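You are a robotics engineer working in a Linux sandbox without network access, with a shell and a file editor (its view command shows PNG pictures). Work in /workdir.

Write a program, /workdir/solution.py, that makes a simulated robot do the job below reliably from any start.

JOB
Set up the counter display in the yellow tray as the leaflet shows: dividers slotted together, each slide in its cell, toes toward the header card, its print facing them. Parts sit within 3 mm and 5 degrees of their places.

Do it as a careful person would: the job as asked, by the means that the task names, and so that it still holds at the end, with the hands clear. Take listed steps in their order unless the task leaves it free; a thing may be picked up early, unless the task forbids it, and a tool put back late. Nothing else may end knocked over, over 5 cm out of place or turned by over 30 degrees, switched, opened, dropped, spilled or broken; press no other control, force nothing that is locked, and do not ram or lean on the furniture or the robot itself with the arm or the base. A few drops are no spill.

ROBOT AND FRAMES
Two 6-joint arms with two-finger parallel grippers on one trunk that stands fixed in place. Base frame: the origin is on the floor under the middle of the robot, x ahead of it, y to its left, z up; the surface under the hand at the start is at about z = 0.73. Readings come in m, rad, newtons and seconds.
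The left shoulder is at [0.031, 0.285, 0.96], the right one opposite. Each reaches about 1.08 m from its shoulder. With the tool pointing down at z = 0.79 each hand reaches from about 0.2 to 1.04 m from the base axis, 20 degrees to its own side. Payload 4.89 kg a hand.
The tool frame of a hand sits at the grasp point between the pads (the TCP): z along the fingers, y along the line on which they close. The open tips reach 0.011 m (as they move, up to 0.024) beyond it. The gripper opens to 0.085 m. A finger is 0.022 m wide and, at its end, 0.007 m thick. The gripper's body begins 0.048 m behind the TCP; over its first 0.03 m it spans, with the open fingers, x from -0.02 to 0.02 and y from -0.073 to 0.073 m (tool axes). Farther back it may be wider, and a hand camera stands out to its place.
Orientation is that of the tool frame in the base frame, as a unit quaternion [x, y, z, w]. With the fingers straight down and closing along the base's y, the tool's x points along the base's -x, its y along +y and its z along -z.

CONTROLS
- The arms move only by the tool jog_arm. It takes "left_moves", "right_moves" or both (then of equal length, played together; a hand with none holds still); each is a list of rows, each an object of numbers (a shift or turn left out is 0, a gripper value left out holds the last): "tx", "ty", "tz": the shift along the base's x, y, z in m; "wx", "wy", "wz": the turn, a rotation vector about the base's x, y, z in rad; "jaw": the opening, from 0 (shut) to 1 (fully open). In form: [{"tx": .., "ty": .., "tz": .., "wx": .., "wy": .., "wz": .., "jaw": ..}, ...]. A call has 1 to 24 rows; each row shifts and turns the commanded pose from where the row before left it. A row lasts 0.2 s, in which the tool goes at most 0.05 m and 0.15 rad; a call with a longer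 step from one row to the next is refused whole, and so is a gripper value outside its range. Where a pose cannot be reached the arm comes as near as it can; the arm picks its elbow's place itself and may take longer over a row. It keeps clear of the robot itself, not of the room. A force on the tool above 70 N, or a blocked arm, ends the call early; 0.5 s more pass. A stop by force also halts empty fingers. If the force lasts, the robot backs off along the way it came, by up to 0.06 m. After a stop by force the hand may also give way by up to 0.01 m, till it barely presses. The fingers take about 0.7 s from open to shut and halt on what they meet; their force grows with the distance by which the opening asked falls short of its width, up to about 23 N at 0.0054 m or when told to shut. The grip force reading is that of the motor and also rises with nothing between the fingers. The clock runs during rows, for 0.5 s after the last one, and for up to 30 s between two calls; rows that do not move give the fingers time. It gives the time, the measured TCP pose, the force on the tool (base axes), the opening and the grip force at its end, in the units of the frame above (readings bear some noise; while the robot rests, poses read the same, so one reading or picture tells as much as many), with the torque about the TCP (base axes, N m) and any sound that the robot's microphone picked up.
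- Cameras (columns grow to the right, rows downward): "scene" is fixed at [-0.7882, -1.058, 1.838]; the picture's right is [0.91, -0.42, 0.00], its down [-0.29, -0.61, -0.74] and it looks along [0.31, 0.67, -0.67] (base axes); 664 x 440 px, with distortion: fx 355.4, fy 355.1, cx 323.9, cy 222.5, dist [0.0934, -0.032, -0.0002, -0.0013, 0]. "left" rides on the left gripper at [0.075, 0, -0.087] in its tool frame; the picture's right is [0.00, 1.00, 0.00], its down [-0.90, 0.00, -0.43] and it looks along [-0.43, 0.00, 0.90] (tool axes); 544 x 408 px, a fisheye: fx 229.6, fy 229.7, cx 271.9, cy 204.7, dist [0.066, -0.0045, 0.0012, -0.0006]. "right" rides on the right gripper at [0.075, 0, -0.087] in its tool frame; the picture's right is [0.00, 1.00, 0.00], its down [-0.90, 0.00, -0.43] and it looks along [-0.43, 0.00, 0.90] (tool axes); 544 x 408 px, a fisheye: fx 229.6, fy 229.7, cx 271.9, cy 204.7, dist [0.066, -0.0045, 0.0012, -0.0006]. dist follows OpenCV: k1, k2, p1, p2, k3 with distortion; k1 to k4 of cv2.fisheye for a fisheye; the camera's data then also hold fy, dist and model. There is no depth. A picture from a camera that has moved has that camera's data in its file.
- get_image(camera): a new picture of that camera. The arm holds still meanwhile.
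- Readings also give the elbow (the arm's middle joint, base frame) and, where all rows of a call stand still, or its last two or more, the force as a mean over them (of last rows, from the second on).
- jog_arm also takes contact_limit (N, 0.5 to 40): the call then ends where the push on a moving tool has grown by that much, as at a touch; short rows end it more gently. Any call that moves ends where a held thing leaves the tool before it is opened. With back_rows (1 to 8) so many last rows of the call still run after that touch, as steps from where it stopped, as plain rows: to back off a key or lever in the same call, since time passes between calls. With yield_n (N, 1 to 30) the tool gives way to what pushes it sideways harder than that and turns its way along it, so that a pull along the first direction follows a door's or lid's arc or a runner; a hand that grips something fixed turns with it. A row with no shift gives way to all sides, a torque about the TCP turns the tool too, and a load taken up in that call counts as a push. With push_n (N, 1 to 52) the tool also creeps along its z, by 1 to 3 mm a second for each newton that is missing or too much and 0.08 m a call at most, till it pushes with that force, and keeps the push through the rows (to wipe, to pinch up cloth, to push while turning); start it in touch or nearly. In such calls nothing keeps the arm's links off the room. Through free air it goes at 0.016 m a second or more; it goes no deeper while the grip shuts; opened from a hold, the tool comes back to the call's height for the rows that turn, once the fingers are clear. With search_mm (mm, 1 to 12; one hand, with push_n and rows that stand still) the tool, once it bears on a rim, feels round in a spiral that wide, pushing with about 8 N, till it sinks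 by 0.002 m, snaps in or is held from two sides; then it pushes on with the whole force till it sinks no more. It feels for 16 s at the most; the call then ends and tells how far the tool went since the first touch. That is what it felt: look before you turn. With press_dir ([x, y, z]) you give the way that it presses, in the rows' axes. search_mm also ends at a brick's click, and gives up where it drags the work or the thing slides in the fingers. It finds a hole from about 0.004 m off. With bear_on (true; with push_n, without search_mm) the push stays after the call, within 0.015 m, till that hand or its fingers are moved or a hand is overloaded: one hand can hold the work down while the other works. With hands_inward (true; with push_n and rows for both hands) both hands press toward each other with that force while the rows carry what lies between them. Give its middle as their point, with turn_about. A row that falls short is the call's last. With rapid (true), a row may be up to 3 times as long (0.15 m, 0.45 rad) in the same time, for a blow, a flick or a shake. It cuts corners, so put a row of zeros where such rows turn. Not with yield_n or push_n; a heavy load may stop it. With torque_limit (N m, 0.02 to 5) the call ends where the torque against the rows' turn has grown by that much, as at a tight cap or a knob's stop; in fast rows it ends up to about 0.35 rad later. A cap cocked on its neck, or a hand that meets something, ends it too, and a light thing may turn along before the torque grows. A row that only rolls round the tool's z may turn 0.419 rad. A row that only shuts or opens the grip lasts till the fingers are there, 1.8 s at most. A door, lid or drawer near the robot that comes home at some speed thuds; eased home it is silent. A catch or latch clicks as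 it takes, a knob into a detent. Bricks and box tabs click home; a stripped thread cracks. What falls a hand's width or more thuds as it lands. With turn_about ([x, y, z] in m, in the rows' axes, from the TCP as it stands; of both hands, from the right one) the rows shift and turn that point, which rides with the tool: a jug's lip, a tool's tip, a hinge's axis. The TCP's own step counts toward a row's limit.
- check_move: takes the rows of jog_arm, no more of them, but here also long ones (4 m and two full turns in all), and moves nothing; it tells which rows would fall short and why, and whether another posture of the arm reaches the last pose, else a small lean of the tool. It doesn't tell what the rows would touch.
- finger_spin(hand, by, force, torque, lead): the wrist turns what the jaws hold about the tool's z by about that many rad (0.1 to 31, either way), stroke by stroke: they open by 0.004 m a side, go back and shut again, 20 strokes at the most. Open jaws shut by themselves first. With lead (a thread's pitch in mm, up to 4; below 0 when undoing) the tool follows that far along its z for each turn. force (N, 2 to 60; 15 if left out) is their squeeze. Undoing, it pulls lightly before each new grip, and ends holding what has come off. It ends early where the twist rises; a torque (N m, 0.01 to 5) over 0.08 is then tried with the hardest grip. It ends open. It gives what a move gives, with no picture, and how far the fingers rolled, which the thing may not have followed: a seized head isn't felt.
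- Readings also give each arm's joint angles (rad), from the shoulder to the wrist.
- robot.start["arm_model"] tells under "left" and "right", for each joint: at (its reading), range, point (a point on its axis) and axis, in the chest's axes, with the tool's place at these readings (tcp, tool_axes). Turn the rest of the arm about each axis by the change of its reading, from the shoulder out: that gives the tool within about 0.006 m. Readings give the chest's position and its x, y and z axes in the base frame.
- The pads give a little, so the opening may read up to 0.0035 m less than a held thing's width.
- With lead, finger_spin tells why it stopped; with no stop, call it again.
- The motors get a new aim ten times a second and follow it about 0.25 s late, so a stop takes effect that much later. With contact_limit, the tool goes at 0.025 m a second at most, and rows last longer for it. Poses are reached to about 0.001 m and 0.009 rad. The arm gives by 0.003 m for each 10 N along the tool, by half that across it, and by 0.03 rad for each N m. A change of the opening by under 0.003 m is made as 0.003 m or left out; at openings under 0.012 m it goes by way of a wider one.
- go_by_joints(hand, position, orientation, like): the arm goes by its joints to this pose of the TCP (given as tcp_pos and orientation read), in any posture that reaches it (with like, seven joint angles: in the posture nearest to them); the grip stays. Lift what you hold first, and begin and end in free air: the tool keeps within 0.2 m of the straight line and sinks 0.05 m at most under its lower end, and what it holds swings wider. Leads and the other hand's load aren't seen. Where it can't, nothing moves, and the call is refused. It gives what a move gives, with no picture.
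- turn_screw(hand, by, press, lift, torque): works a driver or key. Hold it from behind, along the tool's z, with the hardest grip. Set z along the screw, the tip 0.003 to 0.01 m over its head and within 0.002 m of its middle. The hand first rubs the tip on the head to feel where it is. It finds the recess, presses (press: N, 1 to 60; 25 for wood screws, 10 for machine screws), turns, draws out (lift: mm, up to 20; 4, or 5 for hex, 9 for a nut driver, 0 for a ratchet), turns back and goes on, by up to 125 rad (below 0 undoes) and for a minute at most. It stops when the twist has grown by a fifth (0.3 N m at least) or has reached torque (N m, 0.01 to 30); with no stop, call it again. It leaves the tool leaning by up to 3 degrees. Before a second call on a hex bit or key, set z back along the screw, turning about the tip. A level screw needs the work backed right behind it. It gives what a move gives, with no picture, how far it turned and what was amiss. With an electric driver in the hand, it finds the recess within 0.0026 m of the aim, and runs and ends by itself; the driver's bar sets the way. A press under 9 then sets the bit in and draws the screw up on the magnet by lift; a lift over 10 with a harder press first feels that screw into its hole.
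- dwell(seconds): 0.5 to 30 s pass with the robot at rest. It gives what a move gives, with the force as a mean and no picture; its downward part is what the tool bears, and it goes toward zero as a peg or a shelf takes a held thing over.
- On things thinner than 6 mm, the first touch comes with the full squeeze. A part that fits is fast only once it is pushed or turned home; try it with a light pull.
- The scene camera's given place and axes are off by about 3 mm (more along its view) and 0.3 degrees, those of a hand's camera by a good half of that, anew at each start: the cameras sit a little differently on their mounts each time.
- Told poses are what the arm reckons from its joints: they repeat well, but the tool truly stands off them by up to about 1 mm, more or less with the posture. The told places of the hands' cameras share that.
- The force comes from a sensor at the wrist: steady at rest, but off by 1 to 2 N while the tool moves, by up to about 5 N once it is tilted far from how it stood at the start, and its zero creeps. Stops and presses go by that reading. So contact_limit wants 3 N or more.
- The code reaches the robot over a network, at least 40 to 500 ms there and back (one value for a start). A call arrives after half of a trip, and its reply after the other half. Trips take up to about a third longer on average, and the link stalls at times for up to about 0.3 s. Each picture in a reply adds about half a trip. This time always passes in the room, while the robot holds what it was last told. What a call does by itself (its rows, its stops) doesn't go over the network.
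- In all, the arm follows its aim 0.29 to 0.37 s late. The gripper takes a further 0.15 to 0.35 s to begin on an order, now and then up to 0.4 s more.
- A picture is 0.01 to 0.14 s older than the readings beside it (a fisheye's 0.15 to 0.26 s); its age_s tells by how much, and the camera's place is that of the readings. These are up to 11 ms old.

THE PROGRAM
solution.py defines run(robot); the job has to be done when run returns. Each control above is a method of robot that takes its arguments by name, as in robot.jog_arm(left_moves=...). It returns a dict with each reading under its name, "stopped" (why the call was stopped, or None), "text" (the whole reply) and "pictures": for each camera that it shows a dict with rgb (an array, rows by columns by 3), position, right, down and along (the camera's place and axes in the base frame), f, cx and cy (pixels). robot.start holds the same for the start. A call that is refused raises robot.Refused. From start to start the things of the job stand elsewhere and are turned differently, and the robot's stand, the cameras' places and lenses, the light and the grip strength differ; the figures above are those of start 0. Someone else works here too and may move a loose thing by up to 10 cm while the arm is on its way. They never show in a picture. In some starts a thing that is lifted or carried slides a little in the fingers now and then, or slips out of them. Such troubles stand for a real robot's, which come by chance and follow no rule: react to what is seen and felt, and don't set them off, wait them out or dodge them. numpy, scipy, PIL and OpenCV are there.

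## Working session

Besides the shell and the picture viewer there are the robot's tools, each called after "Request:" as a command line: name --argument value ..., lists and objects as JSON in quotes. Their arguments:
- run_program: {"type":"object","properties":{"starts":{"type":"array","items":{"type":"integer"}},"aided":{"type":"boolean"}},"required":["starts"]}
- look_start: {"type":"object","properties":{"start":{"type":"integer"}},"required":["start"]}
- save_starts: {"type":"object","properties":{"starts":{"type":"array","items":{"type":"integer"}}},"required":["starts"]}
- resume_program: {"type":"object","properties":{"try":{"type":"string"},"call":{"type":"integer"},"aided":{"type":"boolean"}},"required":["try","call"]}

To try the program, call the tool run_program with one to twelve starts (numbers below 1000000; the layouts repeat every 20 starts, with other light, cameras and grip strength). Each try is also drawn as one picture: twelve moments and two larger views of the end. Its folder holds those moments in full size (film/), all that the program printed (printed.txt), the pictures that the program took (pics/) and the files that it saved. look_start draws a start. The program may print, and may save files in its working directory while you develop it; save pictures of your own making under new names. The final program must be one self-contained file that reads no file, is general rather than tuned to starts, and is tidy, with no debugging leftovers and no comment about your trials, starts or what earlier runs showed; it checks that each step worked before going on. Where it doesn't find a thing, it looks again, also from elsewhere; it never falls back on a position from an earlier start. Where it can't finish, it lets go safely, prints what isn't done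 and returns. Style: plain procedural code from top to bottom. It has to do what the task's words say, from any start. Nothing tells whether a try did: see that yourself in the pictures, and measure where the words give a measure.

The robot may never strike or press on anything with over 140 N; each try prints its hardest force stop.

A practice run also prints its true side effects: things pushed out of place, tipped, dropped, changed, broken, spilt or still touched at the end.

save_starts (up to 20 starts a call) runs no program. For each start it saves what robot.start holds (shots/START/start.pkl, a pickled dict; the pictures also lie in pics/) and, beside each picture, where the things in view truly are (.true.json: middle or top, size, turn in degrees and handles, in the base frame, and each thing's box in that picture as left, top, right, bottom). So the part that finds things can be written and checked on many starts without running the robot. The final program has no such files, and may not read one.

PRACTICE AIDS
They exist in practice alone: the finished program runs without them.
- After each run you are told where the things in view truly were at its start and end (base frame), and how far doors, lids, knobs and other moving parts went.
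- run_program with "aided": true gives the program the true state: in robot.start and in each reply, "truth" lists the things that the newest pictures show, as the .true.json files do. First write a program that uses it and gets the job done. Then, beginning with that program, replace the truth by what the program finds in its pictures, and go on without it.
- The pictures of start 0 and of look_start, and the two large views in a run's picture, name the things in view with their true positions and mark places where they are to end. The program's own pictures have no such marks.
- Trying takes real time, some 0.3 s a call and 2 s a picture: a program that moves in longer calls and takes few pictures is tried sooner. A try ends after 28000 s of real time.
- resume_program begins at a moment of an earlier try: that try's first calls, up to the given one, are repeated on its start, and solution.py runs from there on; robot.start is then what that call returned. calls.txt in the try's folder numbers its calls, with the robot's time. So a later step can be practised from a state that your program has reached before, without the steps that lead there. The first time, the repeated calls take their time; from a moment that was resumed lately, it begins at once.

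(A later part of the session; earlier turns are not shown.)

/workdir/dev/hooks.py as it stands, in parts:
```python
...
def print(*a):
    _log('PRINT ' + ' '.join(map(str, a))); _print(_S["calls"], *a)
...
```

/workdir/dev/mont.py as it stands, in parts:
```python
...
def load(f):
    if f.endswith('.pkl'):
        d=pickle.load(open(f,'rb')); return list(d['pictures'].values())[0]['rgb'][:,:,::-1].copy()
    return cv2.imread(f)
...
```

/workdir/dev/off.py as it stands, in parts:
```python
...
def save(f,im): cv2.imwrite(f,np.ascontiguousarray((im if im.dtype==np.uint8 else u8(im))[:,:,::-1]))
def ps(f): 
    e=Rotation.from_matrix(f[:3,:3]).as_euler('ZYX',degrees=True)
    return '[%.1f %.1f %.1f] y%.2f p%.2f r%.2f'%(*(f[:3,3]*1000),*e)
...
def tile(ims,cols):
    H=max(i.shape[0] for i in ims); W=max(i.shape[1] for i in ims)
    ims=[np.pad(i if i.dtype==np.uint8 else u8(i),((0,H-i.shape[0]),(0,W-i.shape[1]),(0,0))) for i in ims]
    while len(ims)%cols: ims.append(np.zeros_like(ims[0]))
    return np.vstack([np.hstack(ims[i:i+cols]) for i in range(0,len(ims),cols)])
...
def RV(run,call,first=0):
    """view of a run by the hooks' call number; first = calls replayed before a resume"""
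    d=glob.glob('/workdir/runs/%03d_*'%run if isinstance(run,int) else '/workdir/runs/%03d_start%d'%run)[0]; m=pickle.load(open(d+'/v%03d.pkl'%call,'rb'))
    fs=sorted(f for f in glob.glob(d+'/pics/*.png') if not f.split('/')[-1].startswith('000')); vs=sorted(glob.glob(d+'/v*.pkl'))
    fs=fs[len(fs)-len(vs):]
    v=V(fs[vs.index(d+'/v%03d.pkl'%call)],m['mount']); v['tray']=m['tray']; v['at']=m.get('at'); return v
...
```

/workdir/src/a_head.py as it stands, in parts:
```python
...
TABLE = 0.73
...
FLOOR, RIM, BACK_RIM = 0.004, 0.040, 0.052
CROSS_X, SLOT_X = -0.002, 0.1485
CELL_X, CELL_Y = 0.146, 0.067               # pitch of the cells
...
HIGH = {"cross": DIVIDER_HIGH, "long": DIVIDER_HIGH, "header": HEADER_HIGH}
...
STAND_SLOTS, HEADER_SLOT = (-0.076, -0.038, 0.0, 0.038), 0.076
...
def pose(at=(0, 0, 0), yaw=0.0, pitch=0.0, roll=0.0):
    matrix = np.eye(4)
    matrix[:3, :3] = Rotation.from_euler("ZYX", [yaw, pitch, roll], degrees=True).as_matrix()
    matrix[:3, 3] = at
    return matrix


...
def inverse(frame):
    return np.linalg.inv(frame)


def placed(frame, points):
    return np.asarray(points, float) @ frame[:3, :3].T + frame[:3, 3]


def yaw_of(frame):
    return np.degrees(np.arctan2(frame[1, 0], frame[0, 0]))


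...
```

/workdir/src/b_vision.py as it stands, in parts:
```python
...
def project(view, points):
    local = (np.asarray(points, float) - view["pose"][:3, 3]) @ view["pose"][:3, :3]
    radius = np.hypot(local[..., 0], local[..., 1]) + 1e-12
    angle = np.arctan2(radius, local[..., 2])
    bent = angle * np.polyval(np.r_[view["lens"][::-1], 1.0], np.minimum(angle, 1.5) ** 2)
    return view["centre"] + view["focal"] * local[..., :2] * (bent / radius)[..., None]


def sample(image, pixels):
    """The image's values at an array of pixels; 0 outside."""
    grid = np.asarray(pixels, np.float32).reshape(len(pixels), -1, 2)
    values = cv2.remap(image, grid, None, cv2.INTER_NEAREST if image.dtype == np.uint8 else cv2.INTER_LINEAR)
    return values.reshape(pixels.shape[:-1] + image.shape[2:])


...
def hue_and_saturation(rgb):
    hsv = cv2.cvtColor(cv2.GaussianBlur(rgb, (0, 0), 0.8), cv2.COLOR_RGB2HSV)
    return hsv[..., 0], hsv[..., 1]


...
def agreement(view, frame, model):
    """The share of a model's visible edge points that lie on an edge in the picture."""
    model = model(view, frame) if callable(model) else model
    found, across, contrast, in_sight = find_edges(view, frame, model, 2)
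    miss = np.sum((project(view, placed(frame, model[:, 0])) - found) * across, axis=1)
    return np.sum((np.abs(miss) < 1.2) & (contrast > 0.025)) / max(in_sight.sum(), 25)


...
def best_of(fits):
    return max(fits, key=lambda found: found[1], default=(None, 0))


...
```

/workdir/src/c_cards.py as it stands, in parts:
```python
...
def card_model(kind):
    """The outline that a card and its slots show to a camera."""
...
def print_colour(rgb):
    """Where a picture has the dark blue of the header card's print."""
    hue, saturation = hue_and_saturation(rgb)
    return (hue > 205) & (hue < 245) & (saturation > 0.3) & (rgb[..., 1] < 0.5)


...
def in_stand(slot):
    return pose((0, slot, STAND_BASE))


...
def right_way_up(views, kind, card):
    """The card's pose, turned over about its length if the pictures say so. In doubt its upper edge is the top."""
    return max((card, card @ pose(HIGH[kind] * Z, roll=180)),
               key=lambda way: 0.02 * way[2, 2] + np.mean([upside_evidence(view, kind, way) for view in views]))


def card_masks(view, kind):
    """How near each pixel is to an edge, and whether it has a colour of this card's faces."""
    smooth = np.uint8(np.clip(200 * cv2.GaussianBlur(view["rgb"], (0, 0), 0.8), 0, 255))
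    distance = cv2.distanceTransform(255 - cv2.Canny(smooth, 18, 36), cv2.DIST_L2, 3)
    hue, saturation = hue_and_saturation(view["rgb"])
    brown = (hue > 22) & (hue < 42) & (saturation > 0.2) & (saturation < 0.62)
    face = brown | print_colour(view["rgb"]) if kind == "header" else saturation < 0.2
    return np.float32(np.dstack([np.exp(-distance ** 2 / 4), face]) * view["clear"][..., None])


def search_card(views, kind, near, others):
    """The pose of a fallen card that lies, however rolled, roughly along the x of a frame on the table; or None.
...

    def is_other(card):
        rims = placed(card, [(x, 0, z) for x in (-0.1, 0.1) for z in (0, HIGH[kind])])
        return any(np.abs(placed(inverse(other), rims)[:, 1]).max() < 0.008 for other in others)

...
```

View /workdir/pics/a.png

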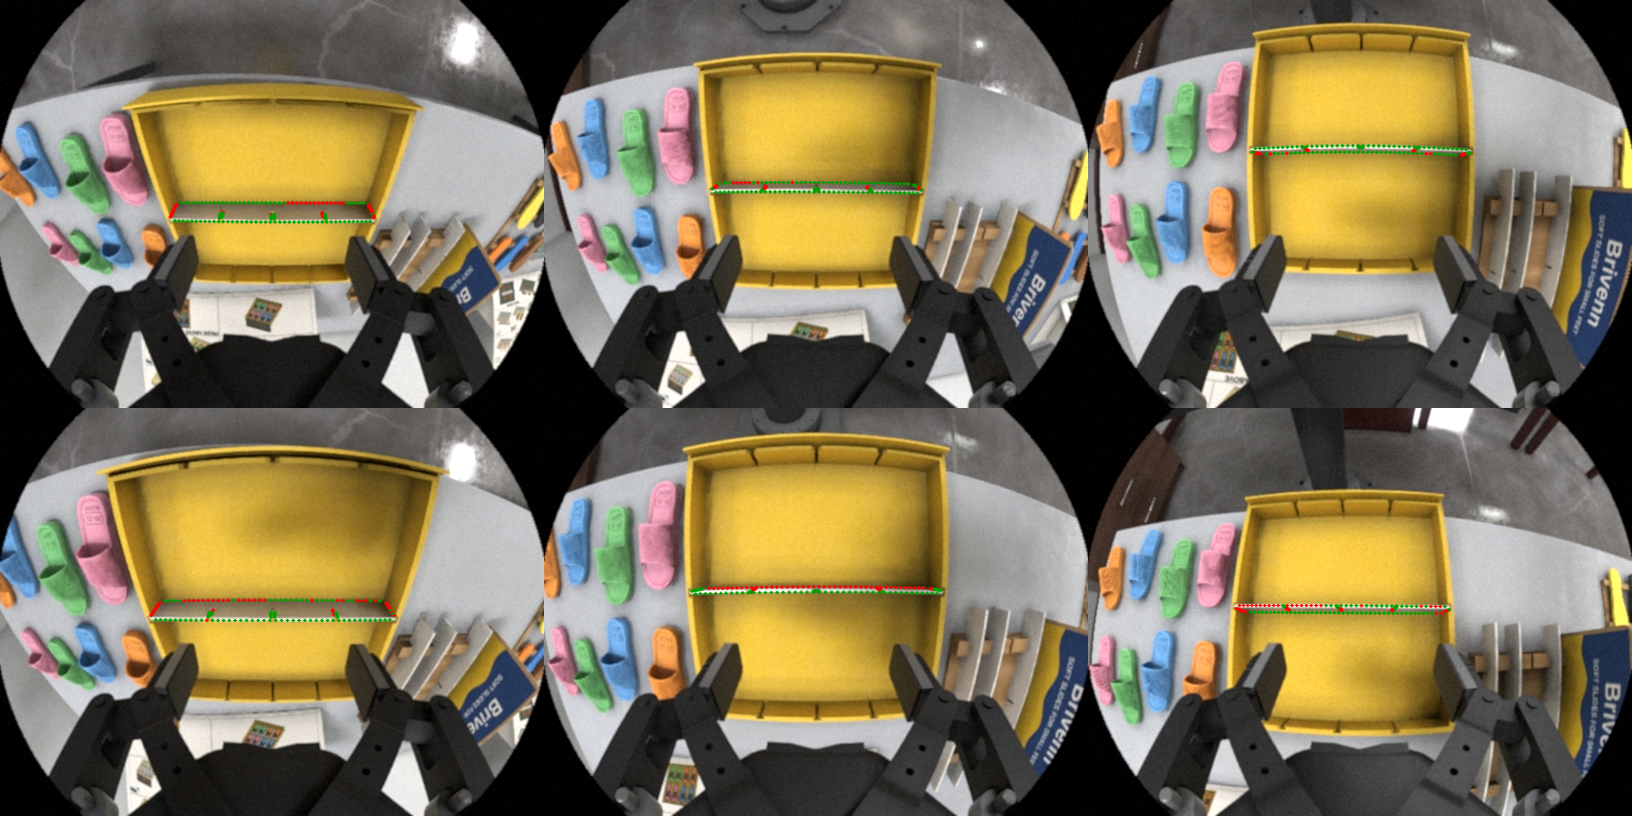

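```bash
cd /workdir && cat > /tmp/t1.py <<'E'
exec(open('dev/off.py').read())
import pickle
V_=[RV(18,c) for c in (59,61,63)]
w=pickle.load(open(sorted(glob.glob('runs/018*/w*.pkl'))[-1],'rb'))
place=V_[0]['tray']@pose((CROSS_X,0,FLOOR),90)
near=pose((*place[:2,3],TABLE),yaw_of(place))
_fp=fit_pose
def fit_pose(views,card,*a):
    out=_fp(views,card,*a); print(ps(inverse(place)@card),'->',ps(inverse(place)@out[0]),out[1]); return out
print(search_card(V_,'cross',near,[]))
fit_pose(V_,place,card_model('cross'),[0.01, 0.003, 0.003, 6, 1, 1], (8, 4, 3, 2))
save('pics/a.png',tile([np.dstack([card_masks(v,'cross'),np.zeros((408,544),np.float32)]) for v in V_],3))
E
python3 /tmp/t1.py
```

```text
[-1.0 143.5 37.5] y0.57 p0.57 r-65.88 -> [1.6 144.3 36.7] y0.16 p0.14 r-62.72 0.4276819337800166
[-86.3 -164.9 23.4] y-1.72 p6.84 r8.82 -> [-71.8 -163.7 17.4] y-2.08 p2.89 r7.25 0.4625005197760616
[-93.4 -161.7 27.2] y-1.72 p2.86 r14.71 -> [-108.5 -161.7 20.3] y-1.67 p2.77 r10.58 0.4254547775464486
[-106.1 -162.2 33.0] y-0.82 p8.13 r100.00 -> [-113.9 -160.6 24.1] y-1.27 p4.72 r99.18 0.2926365813500973
[-107.2 -161.4 18.2] y0.41 p-0.82 r88.24 -> [-93.1 -160.7 21.1] y-0.25 p0.54 r82.72 0.3158013758956414
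[-110.7 -159.4 21.7] y-1.59 p4.76 r79.41 -> [-117.2 -160.5 22.1] y-1.35 p4.09 r84.82 0.28611759840412593
None
[0.0 0.0 0.0] y-0.00 p0.00 r0.00 -> [0.1 -4.1 1.7] y0.00 p-0.51 r-6.48 0.7598039215686274
```

View /workdir/pics/a.png

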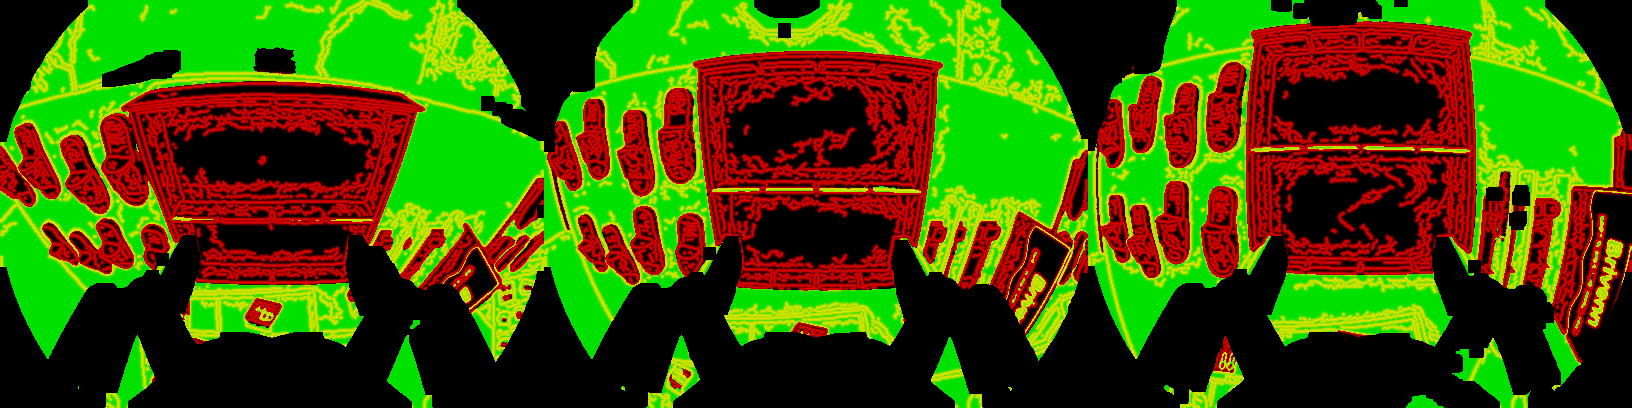

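```bash
cd /workdir && grep -H "CARD \|DROP" runs/0*/log.txt | grep -v "018_" | cut -c1-150; ls dev /tmp/*.py; ls runs
```

```text
runs/017_start108/log.txt: 32   88 DROP in insert_card row 3 of 11 at [785.0 93.9 838.1] h-15.2
runs/017_start108/log.txt: 43  115 find_fallen_card<set_card: CARD [818.4 167.4 733.6] y-13.8 p-0.3 r85.2
runs/017_start108/log.txt: 60  167 find_fallen_card<set_card: CARD [815.8 153.0 732.1] y-10.9 p-0.1 r88.5
runs/017_start108/log.txt: 85  245 find_fallen_card<set_card: CARD [634.4 153.2 773.2] y-125.4 p0.4 r-85.6
runs/017_start108/log.txt:136  405 DROP in insert_card row 7 of 9 at [717.9 -8.0 837.4] h-15.9
runs/017_start108/log.txt:147  433 find_fallen_card<set_card: CARD [748.5 8.2 771.1] y-15.6 p-5.1 r89.6
runs/017_start108/log.txt:197  582 DROP in insert_card row 8 of 10 at [717.9 -9.4 837.5] h-16.0
runs/017_start108/log.txt:208  609 find_fallen_card<set_card: CARD [740.5 -10.4 770.6] y-16.1 p-0.8 r88.0
runs/017_start108/log.txt:265  772 DROP in insert_card row 0 of 1 at [599.1 58.4 828.5] h-2.5
runs/017_start108/log.txt:277  803 find_fallen_card<set_card: CARD [733.6 49.8 752.2] y-2.6 p-0.1 r-8.0
/tmp/a.py
/tmp/b.py
/tmp/b_old.py
/tmp/c.py
/tmp/lf.py
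/tmp/lf2.py
/tmp/lf3.py
/tmp/m.py
/tmp/r.py
/tmp/res.py
/tmp/shape.py
/tmp/t.py
/tmp/t1.py
/tmp/w.py
/tmp/x1.py
/tmp/x2.py
/tmp/x3.py

dev:
base.py
cam.py
drops.py
e1.py
e2.py
e3.py
e4.py
hooks.py
lg.sh
mont.py
off.py
reach.py
unseat.py
002_start1
003_start0
004_start0
005_start0
006_start0
007_start0
008_start0
009_start0
010_start0
011_start13
011_start17
011_start9
012_start13
012_start17
012_start2
012_start9
013_start101
013_start103
013_start104
013_start105
013_start106
013_start107
014_start104
015_start106
016_start103
017_start108
018_start105
```

```bash
cd /workdir && for f in /tmp/x1.py /tmp/x2.py /tmp/x3.py dev/e4.py; do echo "## $f"; cat $f | head -50; done; head -30 runs/016*/log.txt | cut -c1-200; ls runs/016*/ | head -50 | tr '\n' ' '
```

```text
## /tmp/x1.py

def _resume(robot):
    w = SimpleNamespace(robot=robot, **_pk.load(open('/workdir/runs/013_start104/w000.pkl', 'rb'))); note(w, robot.start)
    def st(tag, r): _print(tag, '%.1f' % r['time'], 'w%.1f g%.1f' % (r['right_grip_width'] * 1000, r['right_finger_force']), r['right_contact_force'], r['stopped'])
    z = {"tz": 0.0}
    for k in range(6):
        shut = (0.034, 0.034, 0.034, 0.028, 0.028, 0.028)[k]
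        st('shut %.3f' % shut, robot.jog_arm(right_moves=[dict(z, jaw=shut / 0.085), z, z]))
        if k in (0, 3): look(w, "right")
        for _ in range(3): st('  wait', robot.jog_arm(right_moves=[z]))
        if k == 0: look(w, "right")
        st('open', robot.jog_arm(right_moves=[dict(z, jaw=0.066 / 0.085), z, z]))
    note(w, robot.jog_arm(right_moves=[{"tz": 0.04}, z, z]))
    for k in range(24):
        r = robot.jog_arm(right_moves=[{"tz": 0.004 * (1 if k % 4 < 2 else -1)}] * 2 + [z, z]); note(w, r)
        _print(_pt(w.at['right']), 'tilt %.2f' % tilt_of(w.at['right']))
    for k in range(6):
        r = robot.jog_arm(right_moves=[z, z]); note(w, r)
        _print('still', _pt(w.at['right']), 'tilt %.2f' % tilt_of(w.at['right']))
## /tmp/x2.py

def _resume(robot):
    z = {"tz": 0.0}
    def st(tag, r): _print(tag, np.round(np.array(r['left_tcp_pos']) * 1000, 1), r['left_contact_force'], r['left_torque'], 'STOP' if r['stopped'] else '')
    r = robot.jog_arm(left_moves=[z, z]); st('start', r)
    p0 = np.array(r['left_tcp_pos'])
    for limit in (4,):
      for dy in (0, -0.6, -1.2, -1.8, -2.4, -3.2, 0.6, 1.2, 2.4, 0):
        d = p0 + (0, dy / 1000, 0) - np.array(r['left_tcp_pos'])
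        r = robot.jog_arm(left_moves=[{"tz": float(d[2])}, {"tx": float(d[0]), "ty": float(d[1])}, z, z]); st('  above', r)
        r = robot.jog_arm(left_moves=[{"tz": -0.003}] * 6 + [z, z], contact_limit=limit); st('dy %.1f' % dy, r)
        if r['stopped']:
            _print('     ', r['text'].split('\n')[-1][:300])
            r = robot.jog_arm(left_moves=[{"tz": -0.001}] * 2 + [z, z]); st('    +2mm', r)
## /tmp/x3.py

def _survey(w, spot, yaw):
    for across, along in ((0.0, -0.03), (0.13, 0.0), (-0.13, 0.0), (0, -0.2)):
        f = facing(pose((*spot[:2], TABLE), yaw))
        at = placed(f, (along, across, 0.3))
        look_from(w, "left", camera_at(at, 0, -25 if along > -0.1 else 5))
    _log('TRUTH ' + str([t for t in _S["truth"] if 'divider' in t['name'] or 'header' in t['name']]))
def _resume(robot):
    w = SimpleNamespace(robot=robot, **_pk.load(open(_WF, 'rb'))); note(w, robot.start)
    find_stand(w)
    slot = w.slots[0]
    take_card(w, slot, tool((-0.022, 0, DIVIDER_HIGH + 0.005)))
    card = inverse(w.tray) @ w.at["left"] @ w.card
    move_card(w, pose((0, 0, card[2, 3]), yaw_of(card)), pace=0.03)
    card = w.at["left"] @ w.card
    set_jaws(w, "left", 0.014); _survey(w, card[:3, 3], yaw_of(card))
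    slot = w.slots[0]
    take_card(w, slot, tool((-0.022, 0, DIVIDER_HIGH + 0.005)))
    card = w.at["left"] @ w.card
    move(w, "left", shifted(w.at["left"], 0.12 * -w.stand[:3, 1]), pace=0.03)
    card = w.at["left"] @ w.card
    set_jaws(w, "left", 0.014); _survey(w, card[:3, 3], yaw_of(card))
    slot = w.slots[0]
    take_card(w, slot, tool((0.008 - 0.148, 0, DIVIDER_HIGH + 0.008), lean=28))
    move(w, "left", shifted(w.at["left"], 0.025 * -w.stand[:3, 1]), pace=0.03)
    card = w.at["left"] @ w.card
    set_jaws(w, "left", 0.014); _survey(w, card[:3, 3], yaw_of(card))
    take_card(w, HEADER_SLOT, tool((0, 0, HEADER_HIGH - 0.003)))
    move(w, "left", shifted(w.at["left"], 0.08 * -w.stand[:3, 1]), pace=0.03)
    card = w.at["left"] @ w.card
    set_jaws(w, "left", 0.03); _survey(w, card[:3, 3], yaw_of(card))
_see_stand = see_stand
def see_stand(w, view):
    try: _see_stand(w, view)
    except Trouble: pass
_WF='/workdir/runs/013_start103/w045.pkl'
## dev/e4.py
def run(robot):
    upd(robot.start); print(robot.start['text']); print(list(robot.start))
    r=rel(robot,'left',[0,0,-0.02],step=0.002,contact_limit=5); print(r['text'])
    print(robot.check_move(left_moves=[dict(tz=-0.047)]))
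    for k in range(4):
        rel(robot,'right',[-0.015,0,0]); print(robot.check_move(left_moves=[dict(tz=-0.047)])['text'])
    r=rel(robot,'left',[0,0,-0.02],step=0.002,contact_limit=5); print(r['text'])
  2  112 travel<find_stand: l [701.1 200.2 968.5] h90.2 F[-0.2, -0.7, -0.4] w85.1 g0.0 
  3  112 find_stand: LOOK left display[0.673, -0.069, 0.756] y-89 t0 three-s[0.671, -0.07, 0.751] y-89 t0 one-slo[0.802, 0.253, 0.755] y14 t0 one-slo[0.82, 0.179, 0.755] y14 t0 one-slo[0.829, 0.143, 0
  3  112 find_stand: found [810.6 216.3 730.0] y13.4 p0.0 r0.0
  4  118 travel<take_card: l [806.6 138.1 920.1] h13.8 F[-0.1, 0.3, 0.2] w16.4 g0.1 
  5  118 take_card: LOOK left 
  5  118 see_stand<see_stand: fit [811.1 216.9 730.0] y13.4 p0.0 r0.0 sh0.98
  6  120 take_card: l [806.7 137.1 816.8] h13.3 F[0.7, 0.1, -0.2] w16.4 g0.0 
  7  120 take_card: LOOK left leaflet[1.03, -0.225, 0.863] y-91 t0
  7  120 see_stand<see_stand: fit [810.7 216.9 730.0] y13.4 p0.0 r0.0 sh0.93
  8  122 take_card: l [807.0 138.1 807.4] h13.3 F[0.0, -0.2, -0.2] w16.4 g0.0 
  9  124 feel<take_card: l [807.0 138.0 776.9] h13.3 F[0.0, 0.1, -0.4] w16.4 g0.1 
 10  126 grasp<take_card: l [807.0 137.9 776.9] h13.3 F[0.1, -0.2, -0.4] w2.9 g24.6 
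 11  128 take_card: l [806.8 137.9 836.3] h13.8 F[0.0, -0.4, -1.1] w2.9 g24.0 
 12  131 : l [651.1 -72.9 836.9] h13.4 F[0.2, 0.2, -0.5] w2.9 g24.1 
 13  133 set_jaws: l [651.2 -72.9 836.9] h13.4 F[-0.1, -0.1, -0.1] w14.0 g0.1 
 14  136 travel: l [675.1 -75.0 919.8] h-0.0 F[1.8, 0.9, 1.3] w85.1 g0.0 
 15  136 : LOOK left one-slo[0.671, -0.068, 0.763] y13 t36
 16  138 travel: l [673.8 58.9 919.5] h0.1 F[2.2, 0.8, 0.7] w85.1 g0.1 
 17  138 : LOOK left 
 18  141 travel: l [649.4 -117.3 919.5] h0.1 F[1.8, 0.8, 1.0] w85.1 g0.0 
 19  141 : LOOK left 
 20  144 travel: l [560.4 -114.3 949.7] h0.1 F[0.0, -0.2, -0.8] w85.1 g0.0 
 21  144 : LOOK left 
 21  144 TRUTH [{'name': 'three-slot divider', 'centre': [0.671, -0.07, 0.751], 'size': [0.272, 0.003, 0.034], 'yaw': -89.0, 'tilt': 1, 'foot_top_z': [0.734, 0.768]}, {'name': 'one-slot divider', 'cen
 22  148 travel<take_card: l [798.3 174.7 919.3] h13.2 F[0.0, -0.2, -0.2] w16.0 g0.1 
 23  148 take_card: LOOK left 
 23  148 see_stand<see_stand: fit [810.3 217.9 730.0] y13.2 p0.0 r0.0 sh0.99
 24  151 take_card: l [797.5 175.5 817.7] h13.2 F[0.3, -0.1, -0.1] w16.0 g0.0 
 25  151 take_card: LOOK left blue so[0.785, 0.582, 0.745] y-90 t0
 25  151 see_stand<see_stand: fit [810.4 218.2 730.0] y13.2 p0.0 r0.0 sh0.97
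calls.txt film film.png log.txt pics printed.txt solution.py v003.pkl v005.pkl v007.pkl v015.pkl v017.pkl v019.pkl v021.pkl v023.pkl v025.pkl v033.pkl v035.pkl v037.pkl v039.pkl v041.pkl v043.pkl v051.pkl v053.pkl v055.pkl v057.pkl v059.pkl v061.pkl v069.pkl v071.pkl v073.pkl v075.pkl 
```

```bash
cd /workdir && grep "LOOK" runs/016*/log.txt | grep -v "take_card\|find_stand" | cut -c1-170; cat > dev/cardbench.py <<'E'
exec(open('/workdir/dev/off.py').read())
import sys, time
from multiprocessing import Pool
if len(sys.argv)>1: exec(open(sys.argv[1]).read())
CASES=[(17,(39,41,43),'cross',(785,94,-15),(818.4,167.4,733.6)),(17,(56,58,60),'cross',(818,167,-14),(815.8,153,732.1)),
 (17,(81,83,85),'cross',(650,141,-135),(634.4,153.2,773.2)),(17,(143,145,147),'long',(739,-14,-16),(748.5,8.2,771.1)),
 (17,(204,206,208),'long',(739,-15,-16),(740.5,-10.4,770.6)),(17,(273,275,277),'long',(737,52,-2.5),(738,52,751)),
 (18,(59,61,63),'cross',(696,152,-88),(696,152,751)),(18,(65,67,69),'cross',(696,152,-88),(696,152,751)),
 (16,(15,17,19,21),'long',(672,-68,13),(671,-68,763)),(16,(33,35,37,39),'long',None,None),(16,(51,53,55,57),'long',None,None),(16,(69,71,73,75),'header',None,None)]
def one(c):
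    run,calls,kind,near,true=c
    V_=[RV(run,k) for k in calls]; tray=V_[0]['tray']
    if near is None:
        import re
        L=[l for l in open(glob.glob('/workdir/runs/016*/log.txt')[0]) if ' set_jaws' in l and int(l.split()[0])<calls[0]][-1]
        x,y,z,h=map(float,re.search(r'\[(\S+) (\S+) (\S+)\] h(\S+)',L).groups()); near=(x,y,h)
        if calls[0]==51: near=(x+140*np.cos(np.radians(h)),y+140*np.sin(np.radians(h)),h)
    others=[]
    if run==17 and calls[0]>100 or run==16: others.append(tray@pose((CROSS_X,0,FLOOR),90))
    if run==17 and calls[0]>200: others.append(tray@pose((CROSS_X,-CELL_Y,FLOOR)))
    if run==17 and calls[0]>270: others.append(tray@pose((CROSS_X,0,FLOOR)))
    st={17:pose((0.8635,0.28,TABLE),-15.3),16:pose((0.8106,0.2168,TABLE),13.4),18:pose((.853,.429,TABLE),1)}[run]
    n={39:[0,1,3,4],56:[0,1,3,4],81:[0,1,3,4],143:[1,3,4],204:[3,4],273:[4],59:[0,1,3,4],65:[0,1,3,4],15:[1,3,4],33:[3,4],51:[4],69:[]}[calls[0]]
    others+=[st@in_stand((*STAND_SLOTS,HEADER_SLOT)[k]) for k in n]
    t=time.time(); card=search_card(V_,kind,pose((near[0]/1000,near[1]/1000,TABLE),near[2]),others)
    return '%s %s %s -> %s sh %.2f  true %s (%.1fs)'%(run,calls[0],kind,None if card is None else ps(card@pose(HIGH[kind]/2*Z)),0 if card is None else np.mean([agreement(v,card,card_model(kind)) for v in V_]),true,time.time()-t)
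with Pool(4) as p: print('\n'.join(p.map(one,CASES)))
E
nproc; OMP_NUM_THREADS=1 python3 dev/cardbench.py
```

```text
 15  136 : LOOK left one-slo[0.671, -0.068, 0.763] y13 t36
 17  138 : LOOK left 
 19  141 : LOOK left 
 21  144 : LOOK left 
 33  165 : LOOK left one-slo[0.85, 0.051, 0.776] y12 t93
 35  168 : LOOK left 
 37  170 : LOOK left 
 39  173 : LOOK left 
 51  194 : LOOK left one-slo[0.806, 0.233, 0.769] y13 t0
 53  196 : LOOK left 
 55  199 : LOOK left 
 57  202 : LOOK left 
 69  222 : LOOK left header [0.826, 0.15, 0.763] y9 t84 card st[0.811, 0.219, 0.741] y-77 t0
 71  224 : LOOK left 
 73  228 : LOOK left 
 75  230 : LOOK left 
2
17 39 cross -> [829.4 257.2 757.7] y-15.09 p0.22 r26.25 sh 0.70  true (818.4, 167.4, 733.6) (3.0s)
17 56 cross -> [815.7 153.1 732.5] y-10.90 p-0.13 r86.00 sh 0.71  true (815.8, 153, 732.1) (4.6s)
17 81 cross -> [634.4 153.2 773.2] y-125.46 p0.50 r-85.58 sh 0.88  true (634.4, 153.2, 773.2) (3.8s)
17 143 long -> [748.5 8.2 771.1] y-15.57 p-5.09 r89.62 sh 0.99  true (748.5, 8.2, 771.1) (4.7s)
17 204 long -> [740.5 -10.4 770.6] y-16.09 p-0.80 r87.96 sh 0.99  true (740.5, -10.4, 770.6) (4.2s)
17 273 long -> [733.4 49.8 752.2] y-2.59 p-0.10 r-8.02 sh 0.69  true (738, 52, 751) (3.0s)
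18 59 cross -> None sh 0.00  true (696, 152, 751) (3.6s)
18 65 cross -> None sh 0.00  true (696, 152, 751) (4.4s)
16 15 long -> [670.8 -68.4 762.5] y12.75 p-5.15 r36.92 sh 0.90  true (671, -68, 763) (4.4s)
16 33 long -> [849.7 50.3 776.9] y11.47 p17.33 r96.91 sh 0.89  true None (3.3s)
16 51 long -> None sh 0.00  true None (3.6s)
16 69 header -> [825.1 149.8 763.5] y8.55 p1.22 r83.60 sh 0.97  true None (6.9s)
```

```bash
cd /workdir && cat > /tmp/p1.py <<'E'
def card_masks(view, kind):
    """How near each pixel is to an edge, and whether it has a colour of this card's faces."""
    fine, coarse = (cv2.GaussianBlur(view["rgb"], (0, 0), blur) for blur in (0.9, 4))
    distance = cv2.distanceTransform(255 - cv2.Canny(np.uint8(np.clip(128 + 200 * (fine - coarse), 0, 255)), 18, 30), cv2.DIST_L2, 3)
    hue, saturation = hue_and_saturation(view["rgb"])
    brown = (hue > 22) & (hue < 48) & (saturation < 0.62)
    face = brown & (saturation > 0.2) | print_colour(view["rgb"]) if kind == "header" else brown & (saturation < 0.5) | (saturation < 0.2)
    return np.float32(np.dstack([np.exp(-distance ** 2 / 4), face]) * view["clear"][..., None])
E
OMP_NUM_THREADS=1 python3 dev/cardbench.py /tmp/p1.py; python3 - <<'E'
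exec(open('dev/off.py').read()); exec(open('/tmp/p1.py').read())
V_=[RV(18,59),RV(17,39),RV(17,41),RV(17,273),RV(16,53),RV(17,56)]
place=V_[0]['tray']@pose((CROSS_X,0,FLOOR),90)
h,s=hue_and_saturation(V_[0]['rgb'])
for z in (0.002,0.008,0.017,0.028):
    q=project(V_[0],placed(place,[(x,0,z) for x in (-0.1,-0.03,0.03,0.1)])); print(z,sample(h,q[:,None]).ravel(),sample(s,q[:,None]).ravel())
q=project(V_[0],placed(place,[(0,y,0) for y in (-0.1,-0.03,0.03,0.1)])); print(sample(h,q[:,None]).ravel(),sample(s,q[:,None]).ravel())
save('pics/a.png',tile([np.dstack([card_masks(v,'cross'),np.zeros((408,544),np.float32)]) for v in V_],3))
E
```

```text
17 39 cross -> [819.3 233.7 773.6] y-15.01 p0.31 r92.17 sh 0.66  true (818.4, 167.4, 733.6) (4.6s)
17 56 cross -> [815.7 153.1 732.3] y-10.89 p-0.12 r87.28 sh 0.71  true (815.8, 153, 732.1) (2.7s)
17 81 cross -> [634.4 153.2 773.2] y-125.44 p0.47 r-85.58 sh 0.87  true (634.4, 153.2, 773.2) (3.9s)
17 143 long -> [748.5 8.2 771.1] y-15.57 p-5.08 r89.89 sh 0.99  true (748.5, 8.2, 771.1) (3.8s)
17 204 long -> [740.5 -10.4 770.6] y-16.09 p-0.80 r88.01 sh 0.99  true (740.5, -10.4, 770.6) (3.5s)
17 273 long -> [733.3 49.9 752.2] y-2.59 p-0.10 r-7.89 sh 0.70  true (738, 52, 751) (4.1s)
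18 59 cross -> [695.1 151.2 752.9] y-87.87 p-0.12 r-6.64 sh 0.77  true (696, 152, 751) (3.3s)
18 65 cross -> [698.9 151.2 744.6] y-87.87 p0.13 r1.94 sh 0.76  true (696, 152, 751) (4.2s)
16 15 long -> [670.8 -68.4 762.5] y12.75 p-5.15 r36.91 sh 0.90  true (671, -68, 763) (4.5s)
16 33 long -> [849.7 50.3 776.8] y11.46 p17.36 r96.66 sh 0.88  true None (4.3s)
16 51 long -> None sh 0.00  true None (4.3s)
16 69 header -> [825.1 149.8 763.5] y8.55 p1.24 r83.57 sh 0.97  true None (6.7s)
0.002 [38.4894 38.8702 38.1319 40.7719] [0.4992 0.4326 0.4134 0.3837]
0.008 [35.6882 38.8342 37.1614 36.8292] [0.3981 0.3765 0.3543 0.3019]
0.017 [38.9432 37.635  37.4742 36.1693] [0.3668 0.3752 0.3716 0.3255]
0.028 [36.5184 37.3712 38.5675 38.3704] [0.3027 0.3342 0.3311 0.2572]
[44.8222 45.1185 43.6516 44.7509] [0.7292 0.6958 0.5484 0.698 ]
```

View /workdir/pics/a.png

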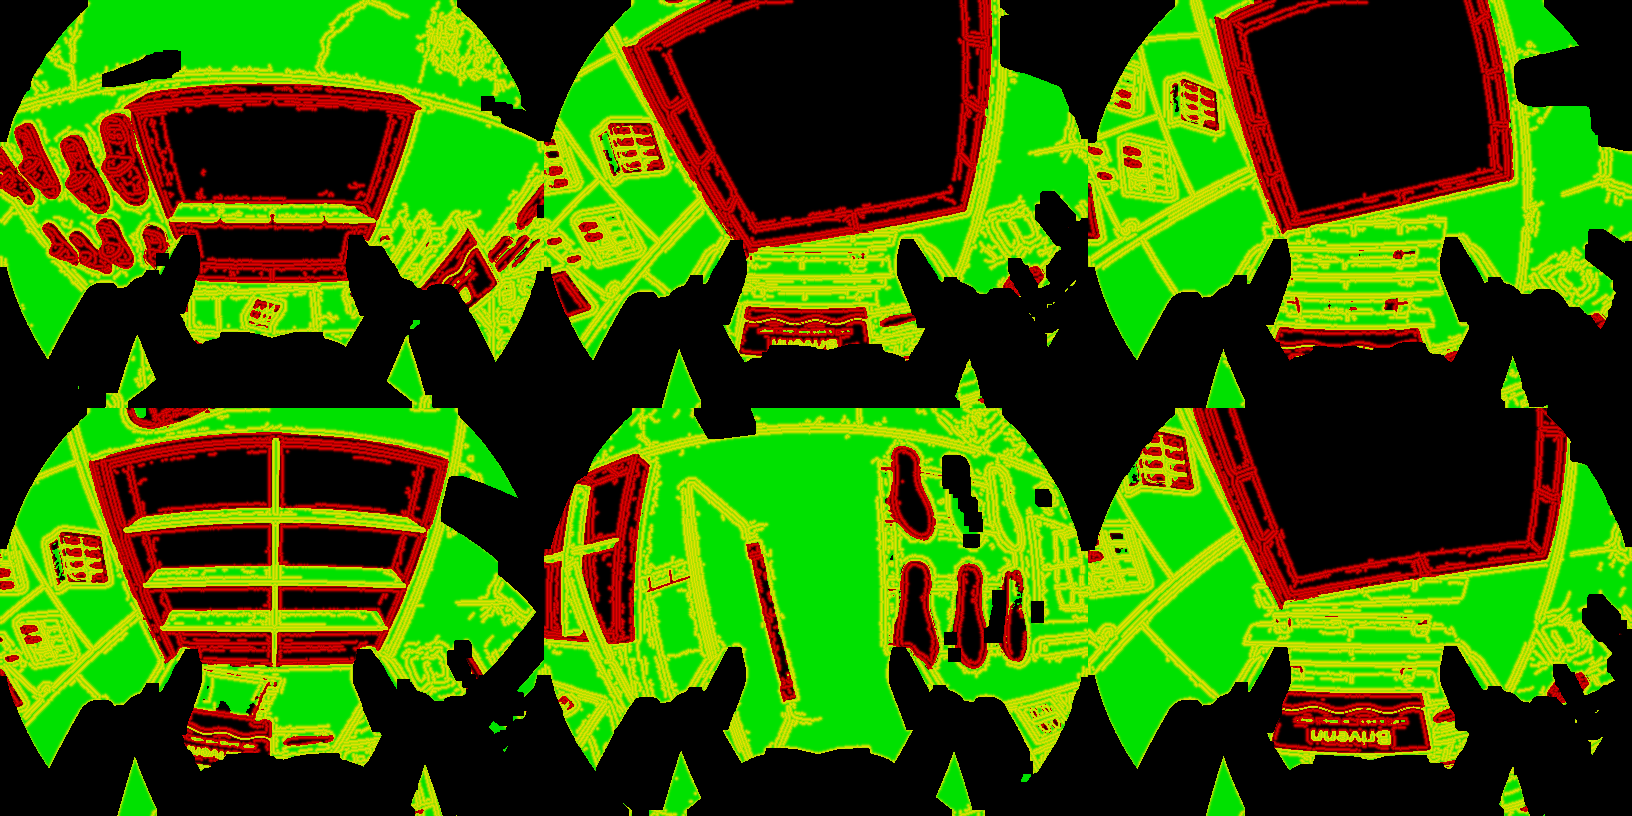

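```bash
cd /workdir && python3 - <<'E'
p='src/c_cards.py'; s=open(p).read()
a=s.index('    def is_other(card):')
s=s[:a]+'''    def borrowed(card):
        """How many of a card's long edges are those of other cards."""
        rims = placed(card, [[(x, 0, z) for x in (-0.1, 0.1)] for z in (0, HIGH[kind])])
        local = [placed(inverse(other), rims) for other in others]
        return np.sum(np.any([np.abs(rim[..., 1]).max(axis=1) < 0.006 for rim in local], axis=0))

    guesses = [card for _, card in sorted(guesses, key=lambda guess: -guess[0]) if borrowed(card) < 2]
    fits = [fit_pose(views, card, card_model(kind), [0.01, 0.003, 0.003, 6, 1, 1], (8, 4, 3, 2))
            for card in guesses[:8]]
    card, share = best_of((card, share - 0.2 * borrowed(card) ** 2) for card, share in fits)
    return right_way_up(views, kind, card) if share > 0.55 else None
'''
s=s.replace('''    brown = (hue > 22) & (hue < 42) & (saturation > 0.2) & (saturation < 0.62)
    face = brown | print_colour(view["rgb"]) if kind == "header" else saturation < 0.2
''','''    warm = (hue > 22) & (hue < 44)
    face = (saturation < 0.2) | warm & (saturation < 0.45)
    if kind == "header":
        face = print_colour(view["rgb"]) | warm & (saturation > 0.2) & (saturation < 0.62)
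''')
open(p,'w').write(s)
s=open('dev/cardbench.py').read()
s=s.replace("t=time.time(); card=search_card(V_,kind,pose((near[0]/1000,near[1]/1000,TABLE),near[2]),others)","near=np.array(near)+np.random.default_rng(seed).normal(size=3)*(12,12,4)*(seed>0); t=time.time(); card=search_card(V_,kind,pose((near[0]/1000,near[1]/1000,TABLE),near[2]),others)")
s=s.replace("run,calls,kind,near,true=c","run,calls,kind,near,true,seed=c").replace("p.map(one,CASES)","p.map(one,[c+(k,) for c in CASES for k in range(3)])").replace("Pool(4)","Pool(2)")
open('dev/cardbench.py','w').write(s)
E
cat > /tmp/p1.py <<'E'
_cm=card_masks
def card_masks(view, kind):
    m=_cm(view,kind)
    fine, coarse = (cv2.GaussianBlur(view["rgb"], (0, 0), blur) for blur in (0.9, 8))
    distance = cv2.distanceTransform(255 - cv2.Canny(np.uint8(np.clip(128 + 200 * (fine - coarse), 0, 255)), 20, 36), cv2.DIST_L2, 3)
    m[...,0]=np.exp(-distance ** 2 / 4)*view['clear']; return m
E
OMP_NUM_THREADS=1 python3 dev/cardbench.py | cut -c1-110; echo;  OMP_NUM_THREADS=1 python3 dev/cardbench.py /tmp/p1.py | cut -c1-110
```

```text
17 39 cross -> [818.4 167.4 733.7] y-13.85 p-0.35 r85.20 sh 0.65  true (818.4, 167.4, 733.6) (1.8s)
17 39 cross -> [818.4 167.4 733.6] y-13.85 p-0.33 r85.19 sh 0.65  true (818.4, 167.4, 733.6) (1.7s)
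17 39 cross -> [818.4 167.3 734.1] y-13.90 p-0.59 r85.14 sh 0.64  true (818.4, 167.4, 733.6) (1.7s)
17 56 cross -> [815.7 153.1 732.5] y-10.90 p-0.13 r86.00 sh 0.71  true (815.8, 153, 732.1) (1.8s)
17 56 cross -> [815.8 153.0 732.1] y-10.88 p-0.06 r88.42 sh 0.70  true (815.8, 153, 732.1) (1.8s)
17 56 cross -> [815.8 153.0 732.1] y-10.89 p-0.05 r88.45 sh 0.70  true (815.8, 153, 732.1) (1.8s)
17 81 cross -> [634.4 153.2 773.2] y-125.46 p0.50 r-85.58 sh 0.88  true (634.4, 153.2, 773.2) (1.6s)
17 81 cross -> [634.4 153.2 773.2] y-125.45 p0.48 r-85.58 sh 0.88  true (634.4, 153.2, 773.2) (1.6s)
17 81 cross -> [634.4 153.2 773.2] y-125.44 p0.47 r-85.57 sh 0.87  true (634.4, 153.2, 773.2) (1.7s)
17 143 long -> [748.5 8.2 771.1] y-15.57 p-5.09 r89.62 sh 0.99  true (748.5, 8.2, 771.1) (1.6s)
17 143 long -> [748.5 8.2 771.1] y-15.57 p-5.08 r89.64 sh 0.99  true (748.5, 8.2, 771.1) (1.7s)
17 143 long -> [748.5 8.2 771.1] y-15.57 p-5.09 r89.61 sh 0.99  true (748.5, 8.2, 771.1) (1.8s)
17 204 long -> [740.5 -10.4 770.6] y-16.09 p-0.80 r87.96 sh 0.99  true (740.5, -10.4, 770.6) (1.9s)
17 204 long -> [740.5 -10.4 770.6] y-16.09 p-0.80 r87.94 sh 0.99  true (740.5, -10.4, 770.6) (1.9s)
17 204 long -> [740.5 -10.4 770.6] y-16.09 p-0.80 r87.96 sh 0.99  true (740.5, -10.4, 770.6) (1.8s)
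17 273 long -> [733.6 52.1 751.7] y-2.58 p-0.01 r-0.02 sh 0.89  true (738, 52, 751) (2.0s)
17 273 long -> [742.3 58.2 749.0] y-2.66 p-0.15 r12.90 sh 0.77  true (738, 52, 751) (2.0s)
17 273 long -> [742.1 52.0 751.0] y-2.43 p0.20 r-1.01 sh 0.89  true (738, 52, 751) (2.1s)
18 59 cross -> [695.1 151.3 752.8] y-87.87 p-0.08 r-6.64 sh 0.76  true (696, 152, 751) (1.9s)
18 59 cross -> [695.1 150.4 752.9] y-87.87 p-0.17 r-6.66 sh 0.76  true (696, 152, 751) (1.8s)
18 59 cross -> [702.0 151.5 752.1] y-87.93 p-0.40 r18.83 sh 0.72  true (696, 152, 751) (1.9s)
18 65 cross -> [694.5 150.9 755.8] y-87.89 p0.09 r-8.54 sh 0.69  true (696, 152, 751) (1.8s)
18 65 cross -> [698.9 151.2 744.6] y-87.87 p0.13 r1.94 sh 0.76  true (696, 152, 751) (1.7s)
18 65 cross -> [697.7 151.2 753.1] y-87.88 p0.04 r3.69 sh 0.72  true (696, 152, 751) (1.7s)
16 15 long -> [670.8 -68.4 762.5] y12.75 p-5.15 r36.92 sh 0.90  true (671, -68, 763) (2.0s)
16 15 long -> [670.8 -68.4 762.5] y12.75 p-5.15 r36.92 sh 0.90  true (671, -68, 763) (1.8s)
16 15 long -> [670.8 -68.4 762.5] y12.75 p-5.15 r36.92 sh 0.90  true (671, -68, 763) (2.0s)
16 33 long -> [849.8 50.3 777.0] y11.47 p17.29 r96.95 sh 0.89  true None (2.2s)
16 33 long -> [849.8 50.3 777.0] y11.47 p17.30 r96.94 sh 0.89  true None (1.8s)
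16 33 long -> [849.8 50.3 777.0] y11.47 p17.30 r96.94 sh 0.89  true None (1.9s)
16 51 long -> None sh 0.00  true None (2.2s)
16 51 long -> None sh 0.00  true None (2.3s)
16 51 long -> [817.9 43.9 787.3] y11.70 p16.89 r97.64 sh 0.75  true None (2.2s)
16 69 header -> [825.1 149.8 763.5] y8.55 p1.22 r83.60 sh 0.97  true None (5.4s)
16 69 header -> [825.1 149.8 763.5] y8.55 p1.22 r83.59 sh 0.97  true None (5.5s)
16 69 header -> [825.1 149.8 763.5] y8.55 p1.22 r83.60 sh 0.97  true None (5.2s)

17 39 cross -> [818.4 167.4 733.7] y-13.86 p-0.39 r85.15 sh 0.65  true (818.4, 167.4, 733.6) (2.0s)
17 39 cross -> [818.4 167.4 733.6] y-13.85 p-0.33 r85.18 sh 0.65  true (818.4, 167.4, 733.6) (1.9s)
17 39 cross -> [818.4 167.3 733.8] y-13.85 p-0.36 r85.40 sh 0.65  true (818.4, 167.4, 733.6) (1.9s)
17 56 cross -> [815.8 153.0 732.1] y-10.89 p-0.06 r88.37 sh 0.70  true (815.8, 153, 732.1) (1.9s)
17 56 cross -> [815.7 153.1 732.5] y-10.90 p-0.10 r86.15 sh 0.71  true (815.8, 153, 732.1) (1.9s)
17 56 cross -> [815.7 153.1 732.5] y-10.90 p-0.10 r85.98 sh 0.71  true (815.8, 153, 732.1) (2.1s)
17 81 cross -> [634.4 153.2 773.2] y-125.44 p0.46 r-85.58 sh 0.88  true (634.4, 153.2, 773.2) (1.7s)
17 81 cross -> [634.4 153.2 773.2] y-125.45 p0.48 r-85.58 sh 0.88  true (634.4, 153.2, 773.2) (1.6s)
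17 81 cross -> [634.4 153.2 773.2] y-125.44 p0.46 r-85.57 sh 0.88  true (634.4, 153.2, 773.2) (1.8s)
17 143 long -> [748.5 8.2 771.1] y-15.57 p-5.08 r89.91 sh 0.99  true (748.5, 8.2, 771.1) (1.5s)
17 143 long -> [748.5 8.2 771.1] y-15.57 p-5.08 r89.93 sh 0.99  true (748.5, 8.2, 771.1) (1.5s)
17 143 long -> [748.5 8.2 771.1] y-15.57 p-5.08 r89.91 sh 0.99  true (748.5, 8.2, 771.1) (1.5s)
17 204 long -> [740.5 -10.4 770.6] y-16.09 p-0.81 r88.02 sh 0.99  true (740.5, -10.4, 770.6) (1.6s)
17 204 long -> [740.5 -10.4 770.6] y-16.09 p-0.81 r88.02 sh 0.99  true (740.5, -10.4, 770.6) (1.6s)
17 204 long -> [740.5 -10.4 770.6] y-16.09 p-0.80 r88.02 sh 0.99  true (740.5, -10.4, 770.6) (1.6s)
17 273 long -> [742.3 58.2 749.0] y-2.66 p-0.15 r12.90 sh 0.77  true (738, 52, 751) (1.8s)
17 273 long -> [742.3 58.2 749.0] y-2.66 p-0.15 r12.91 sh 0.77  true (738, 52, 751) (1.9s)
17 273 long -> [742.1 52.0 751.0] y-2.43 p0.20 r-1.01 sh 0.89  true (738, 52, 751) (1.9s)
18 59 cross -> [696.5 151.5 749.5] y-87.67 p-1.09 r0.15 sh 0.73  true (696, 152, 751) (1.9s)
18 59 cross -> [695.1 151.2 752.9] y-87.87 p-0.08 r-6.64 sh 0.76  true (696, 152, 751) (1.8s)
18 59 cross -> [695.1 151.3 752.9] y-87.87 p-0.16 r-6.64 sh 0.77  true (696, 152, 751) (1.9s)
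18 65 cross -> [698.9 151.2 744.6] y-87.87 p0.13 r1.94 sh 0.76  true (696, 152, 751) (1.8s)
18 65 cross -> [698.9 151.2 744.6] y-87.87 p0.13 r1.94 sh 0.76  true (696, 152, 751) (1.9s)
18 65 cross -> [698.9 151.2 744.6] y-87.87 p0.12 r1.93 sh 0.76  true (696, 152, 751) (1.9s)
16 15 long -> [670.8 -68.4 762.5] y12.75 p-5.15 r36.92 sh 0.90  true (671, -68, 763) (2.0s)
16 15 long -> [670.8 -68.4 762.5] y12.75 p-5.14 r36.92 sh 0.90  true (671, -68, 763) (2.0s)
16 15 long -> [670.8 -68.4 762.5] y12.75 p-5.15 r36.92 sh 0.90  true (671, -68, 763) (2.0s)
16 33 long -> [849.8 50.3 776.9] y11.47 p17.32 r96.93 sh 0.89  true None (2.0s)
16 33 long -> [849.8 50.3 777.0] y11.47 p17.30 r96.94 sh 0.89  true None (2.0s)
16 33 long -> [849.7 50.3 776.8] y11.45 p17.41 r96.79 sh 0.88  true None (2.1s)
16 51 long -> [795.2 39.2 794.3] y11.74 p16.85 r97.70 sh 0.67  true None (2.4s)
16 51 long -> [726.8 71.1 721.2] y3.67 p-7.35 r-39.76 sh 0.55  true None (2.6s)
16 51 long -> [795.1 39.2 794.3] y11.72 p16.86 r97.69 sh 0.67  true None (2.6s)
16 69 header -> [825.1 149.8 763.5] y8.55 p1.22 r83.60 sh 0.97  true None (6.7s)
16 69 header -> [825.1 149.8 763.5] y8.55 p1.22 r83.60 sh 0.97  true None (6.9s)
16 69 header -> [825.1 149.8 763.5] y8.55 p1.22 r83.60 sh 0.97  true None (7.0s)
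```

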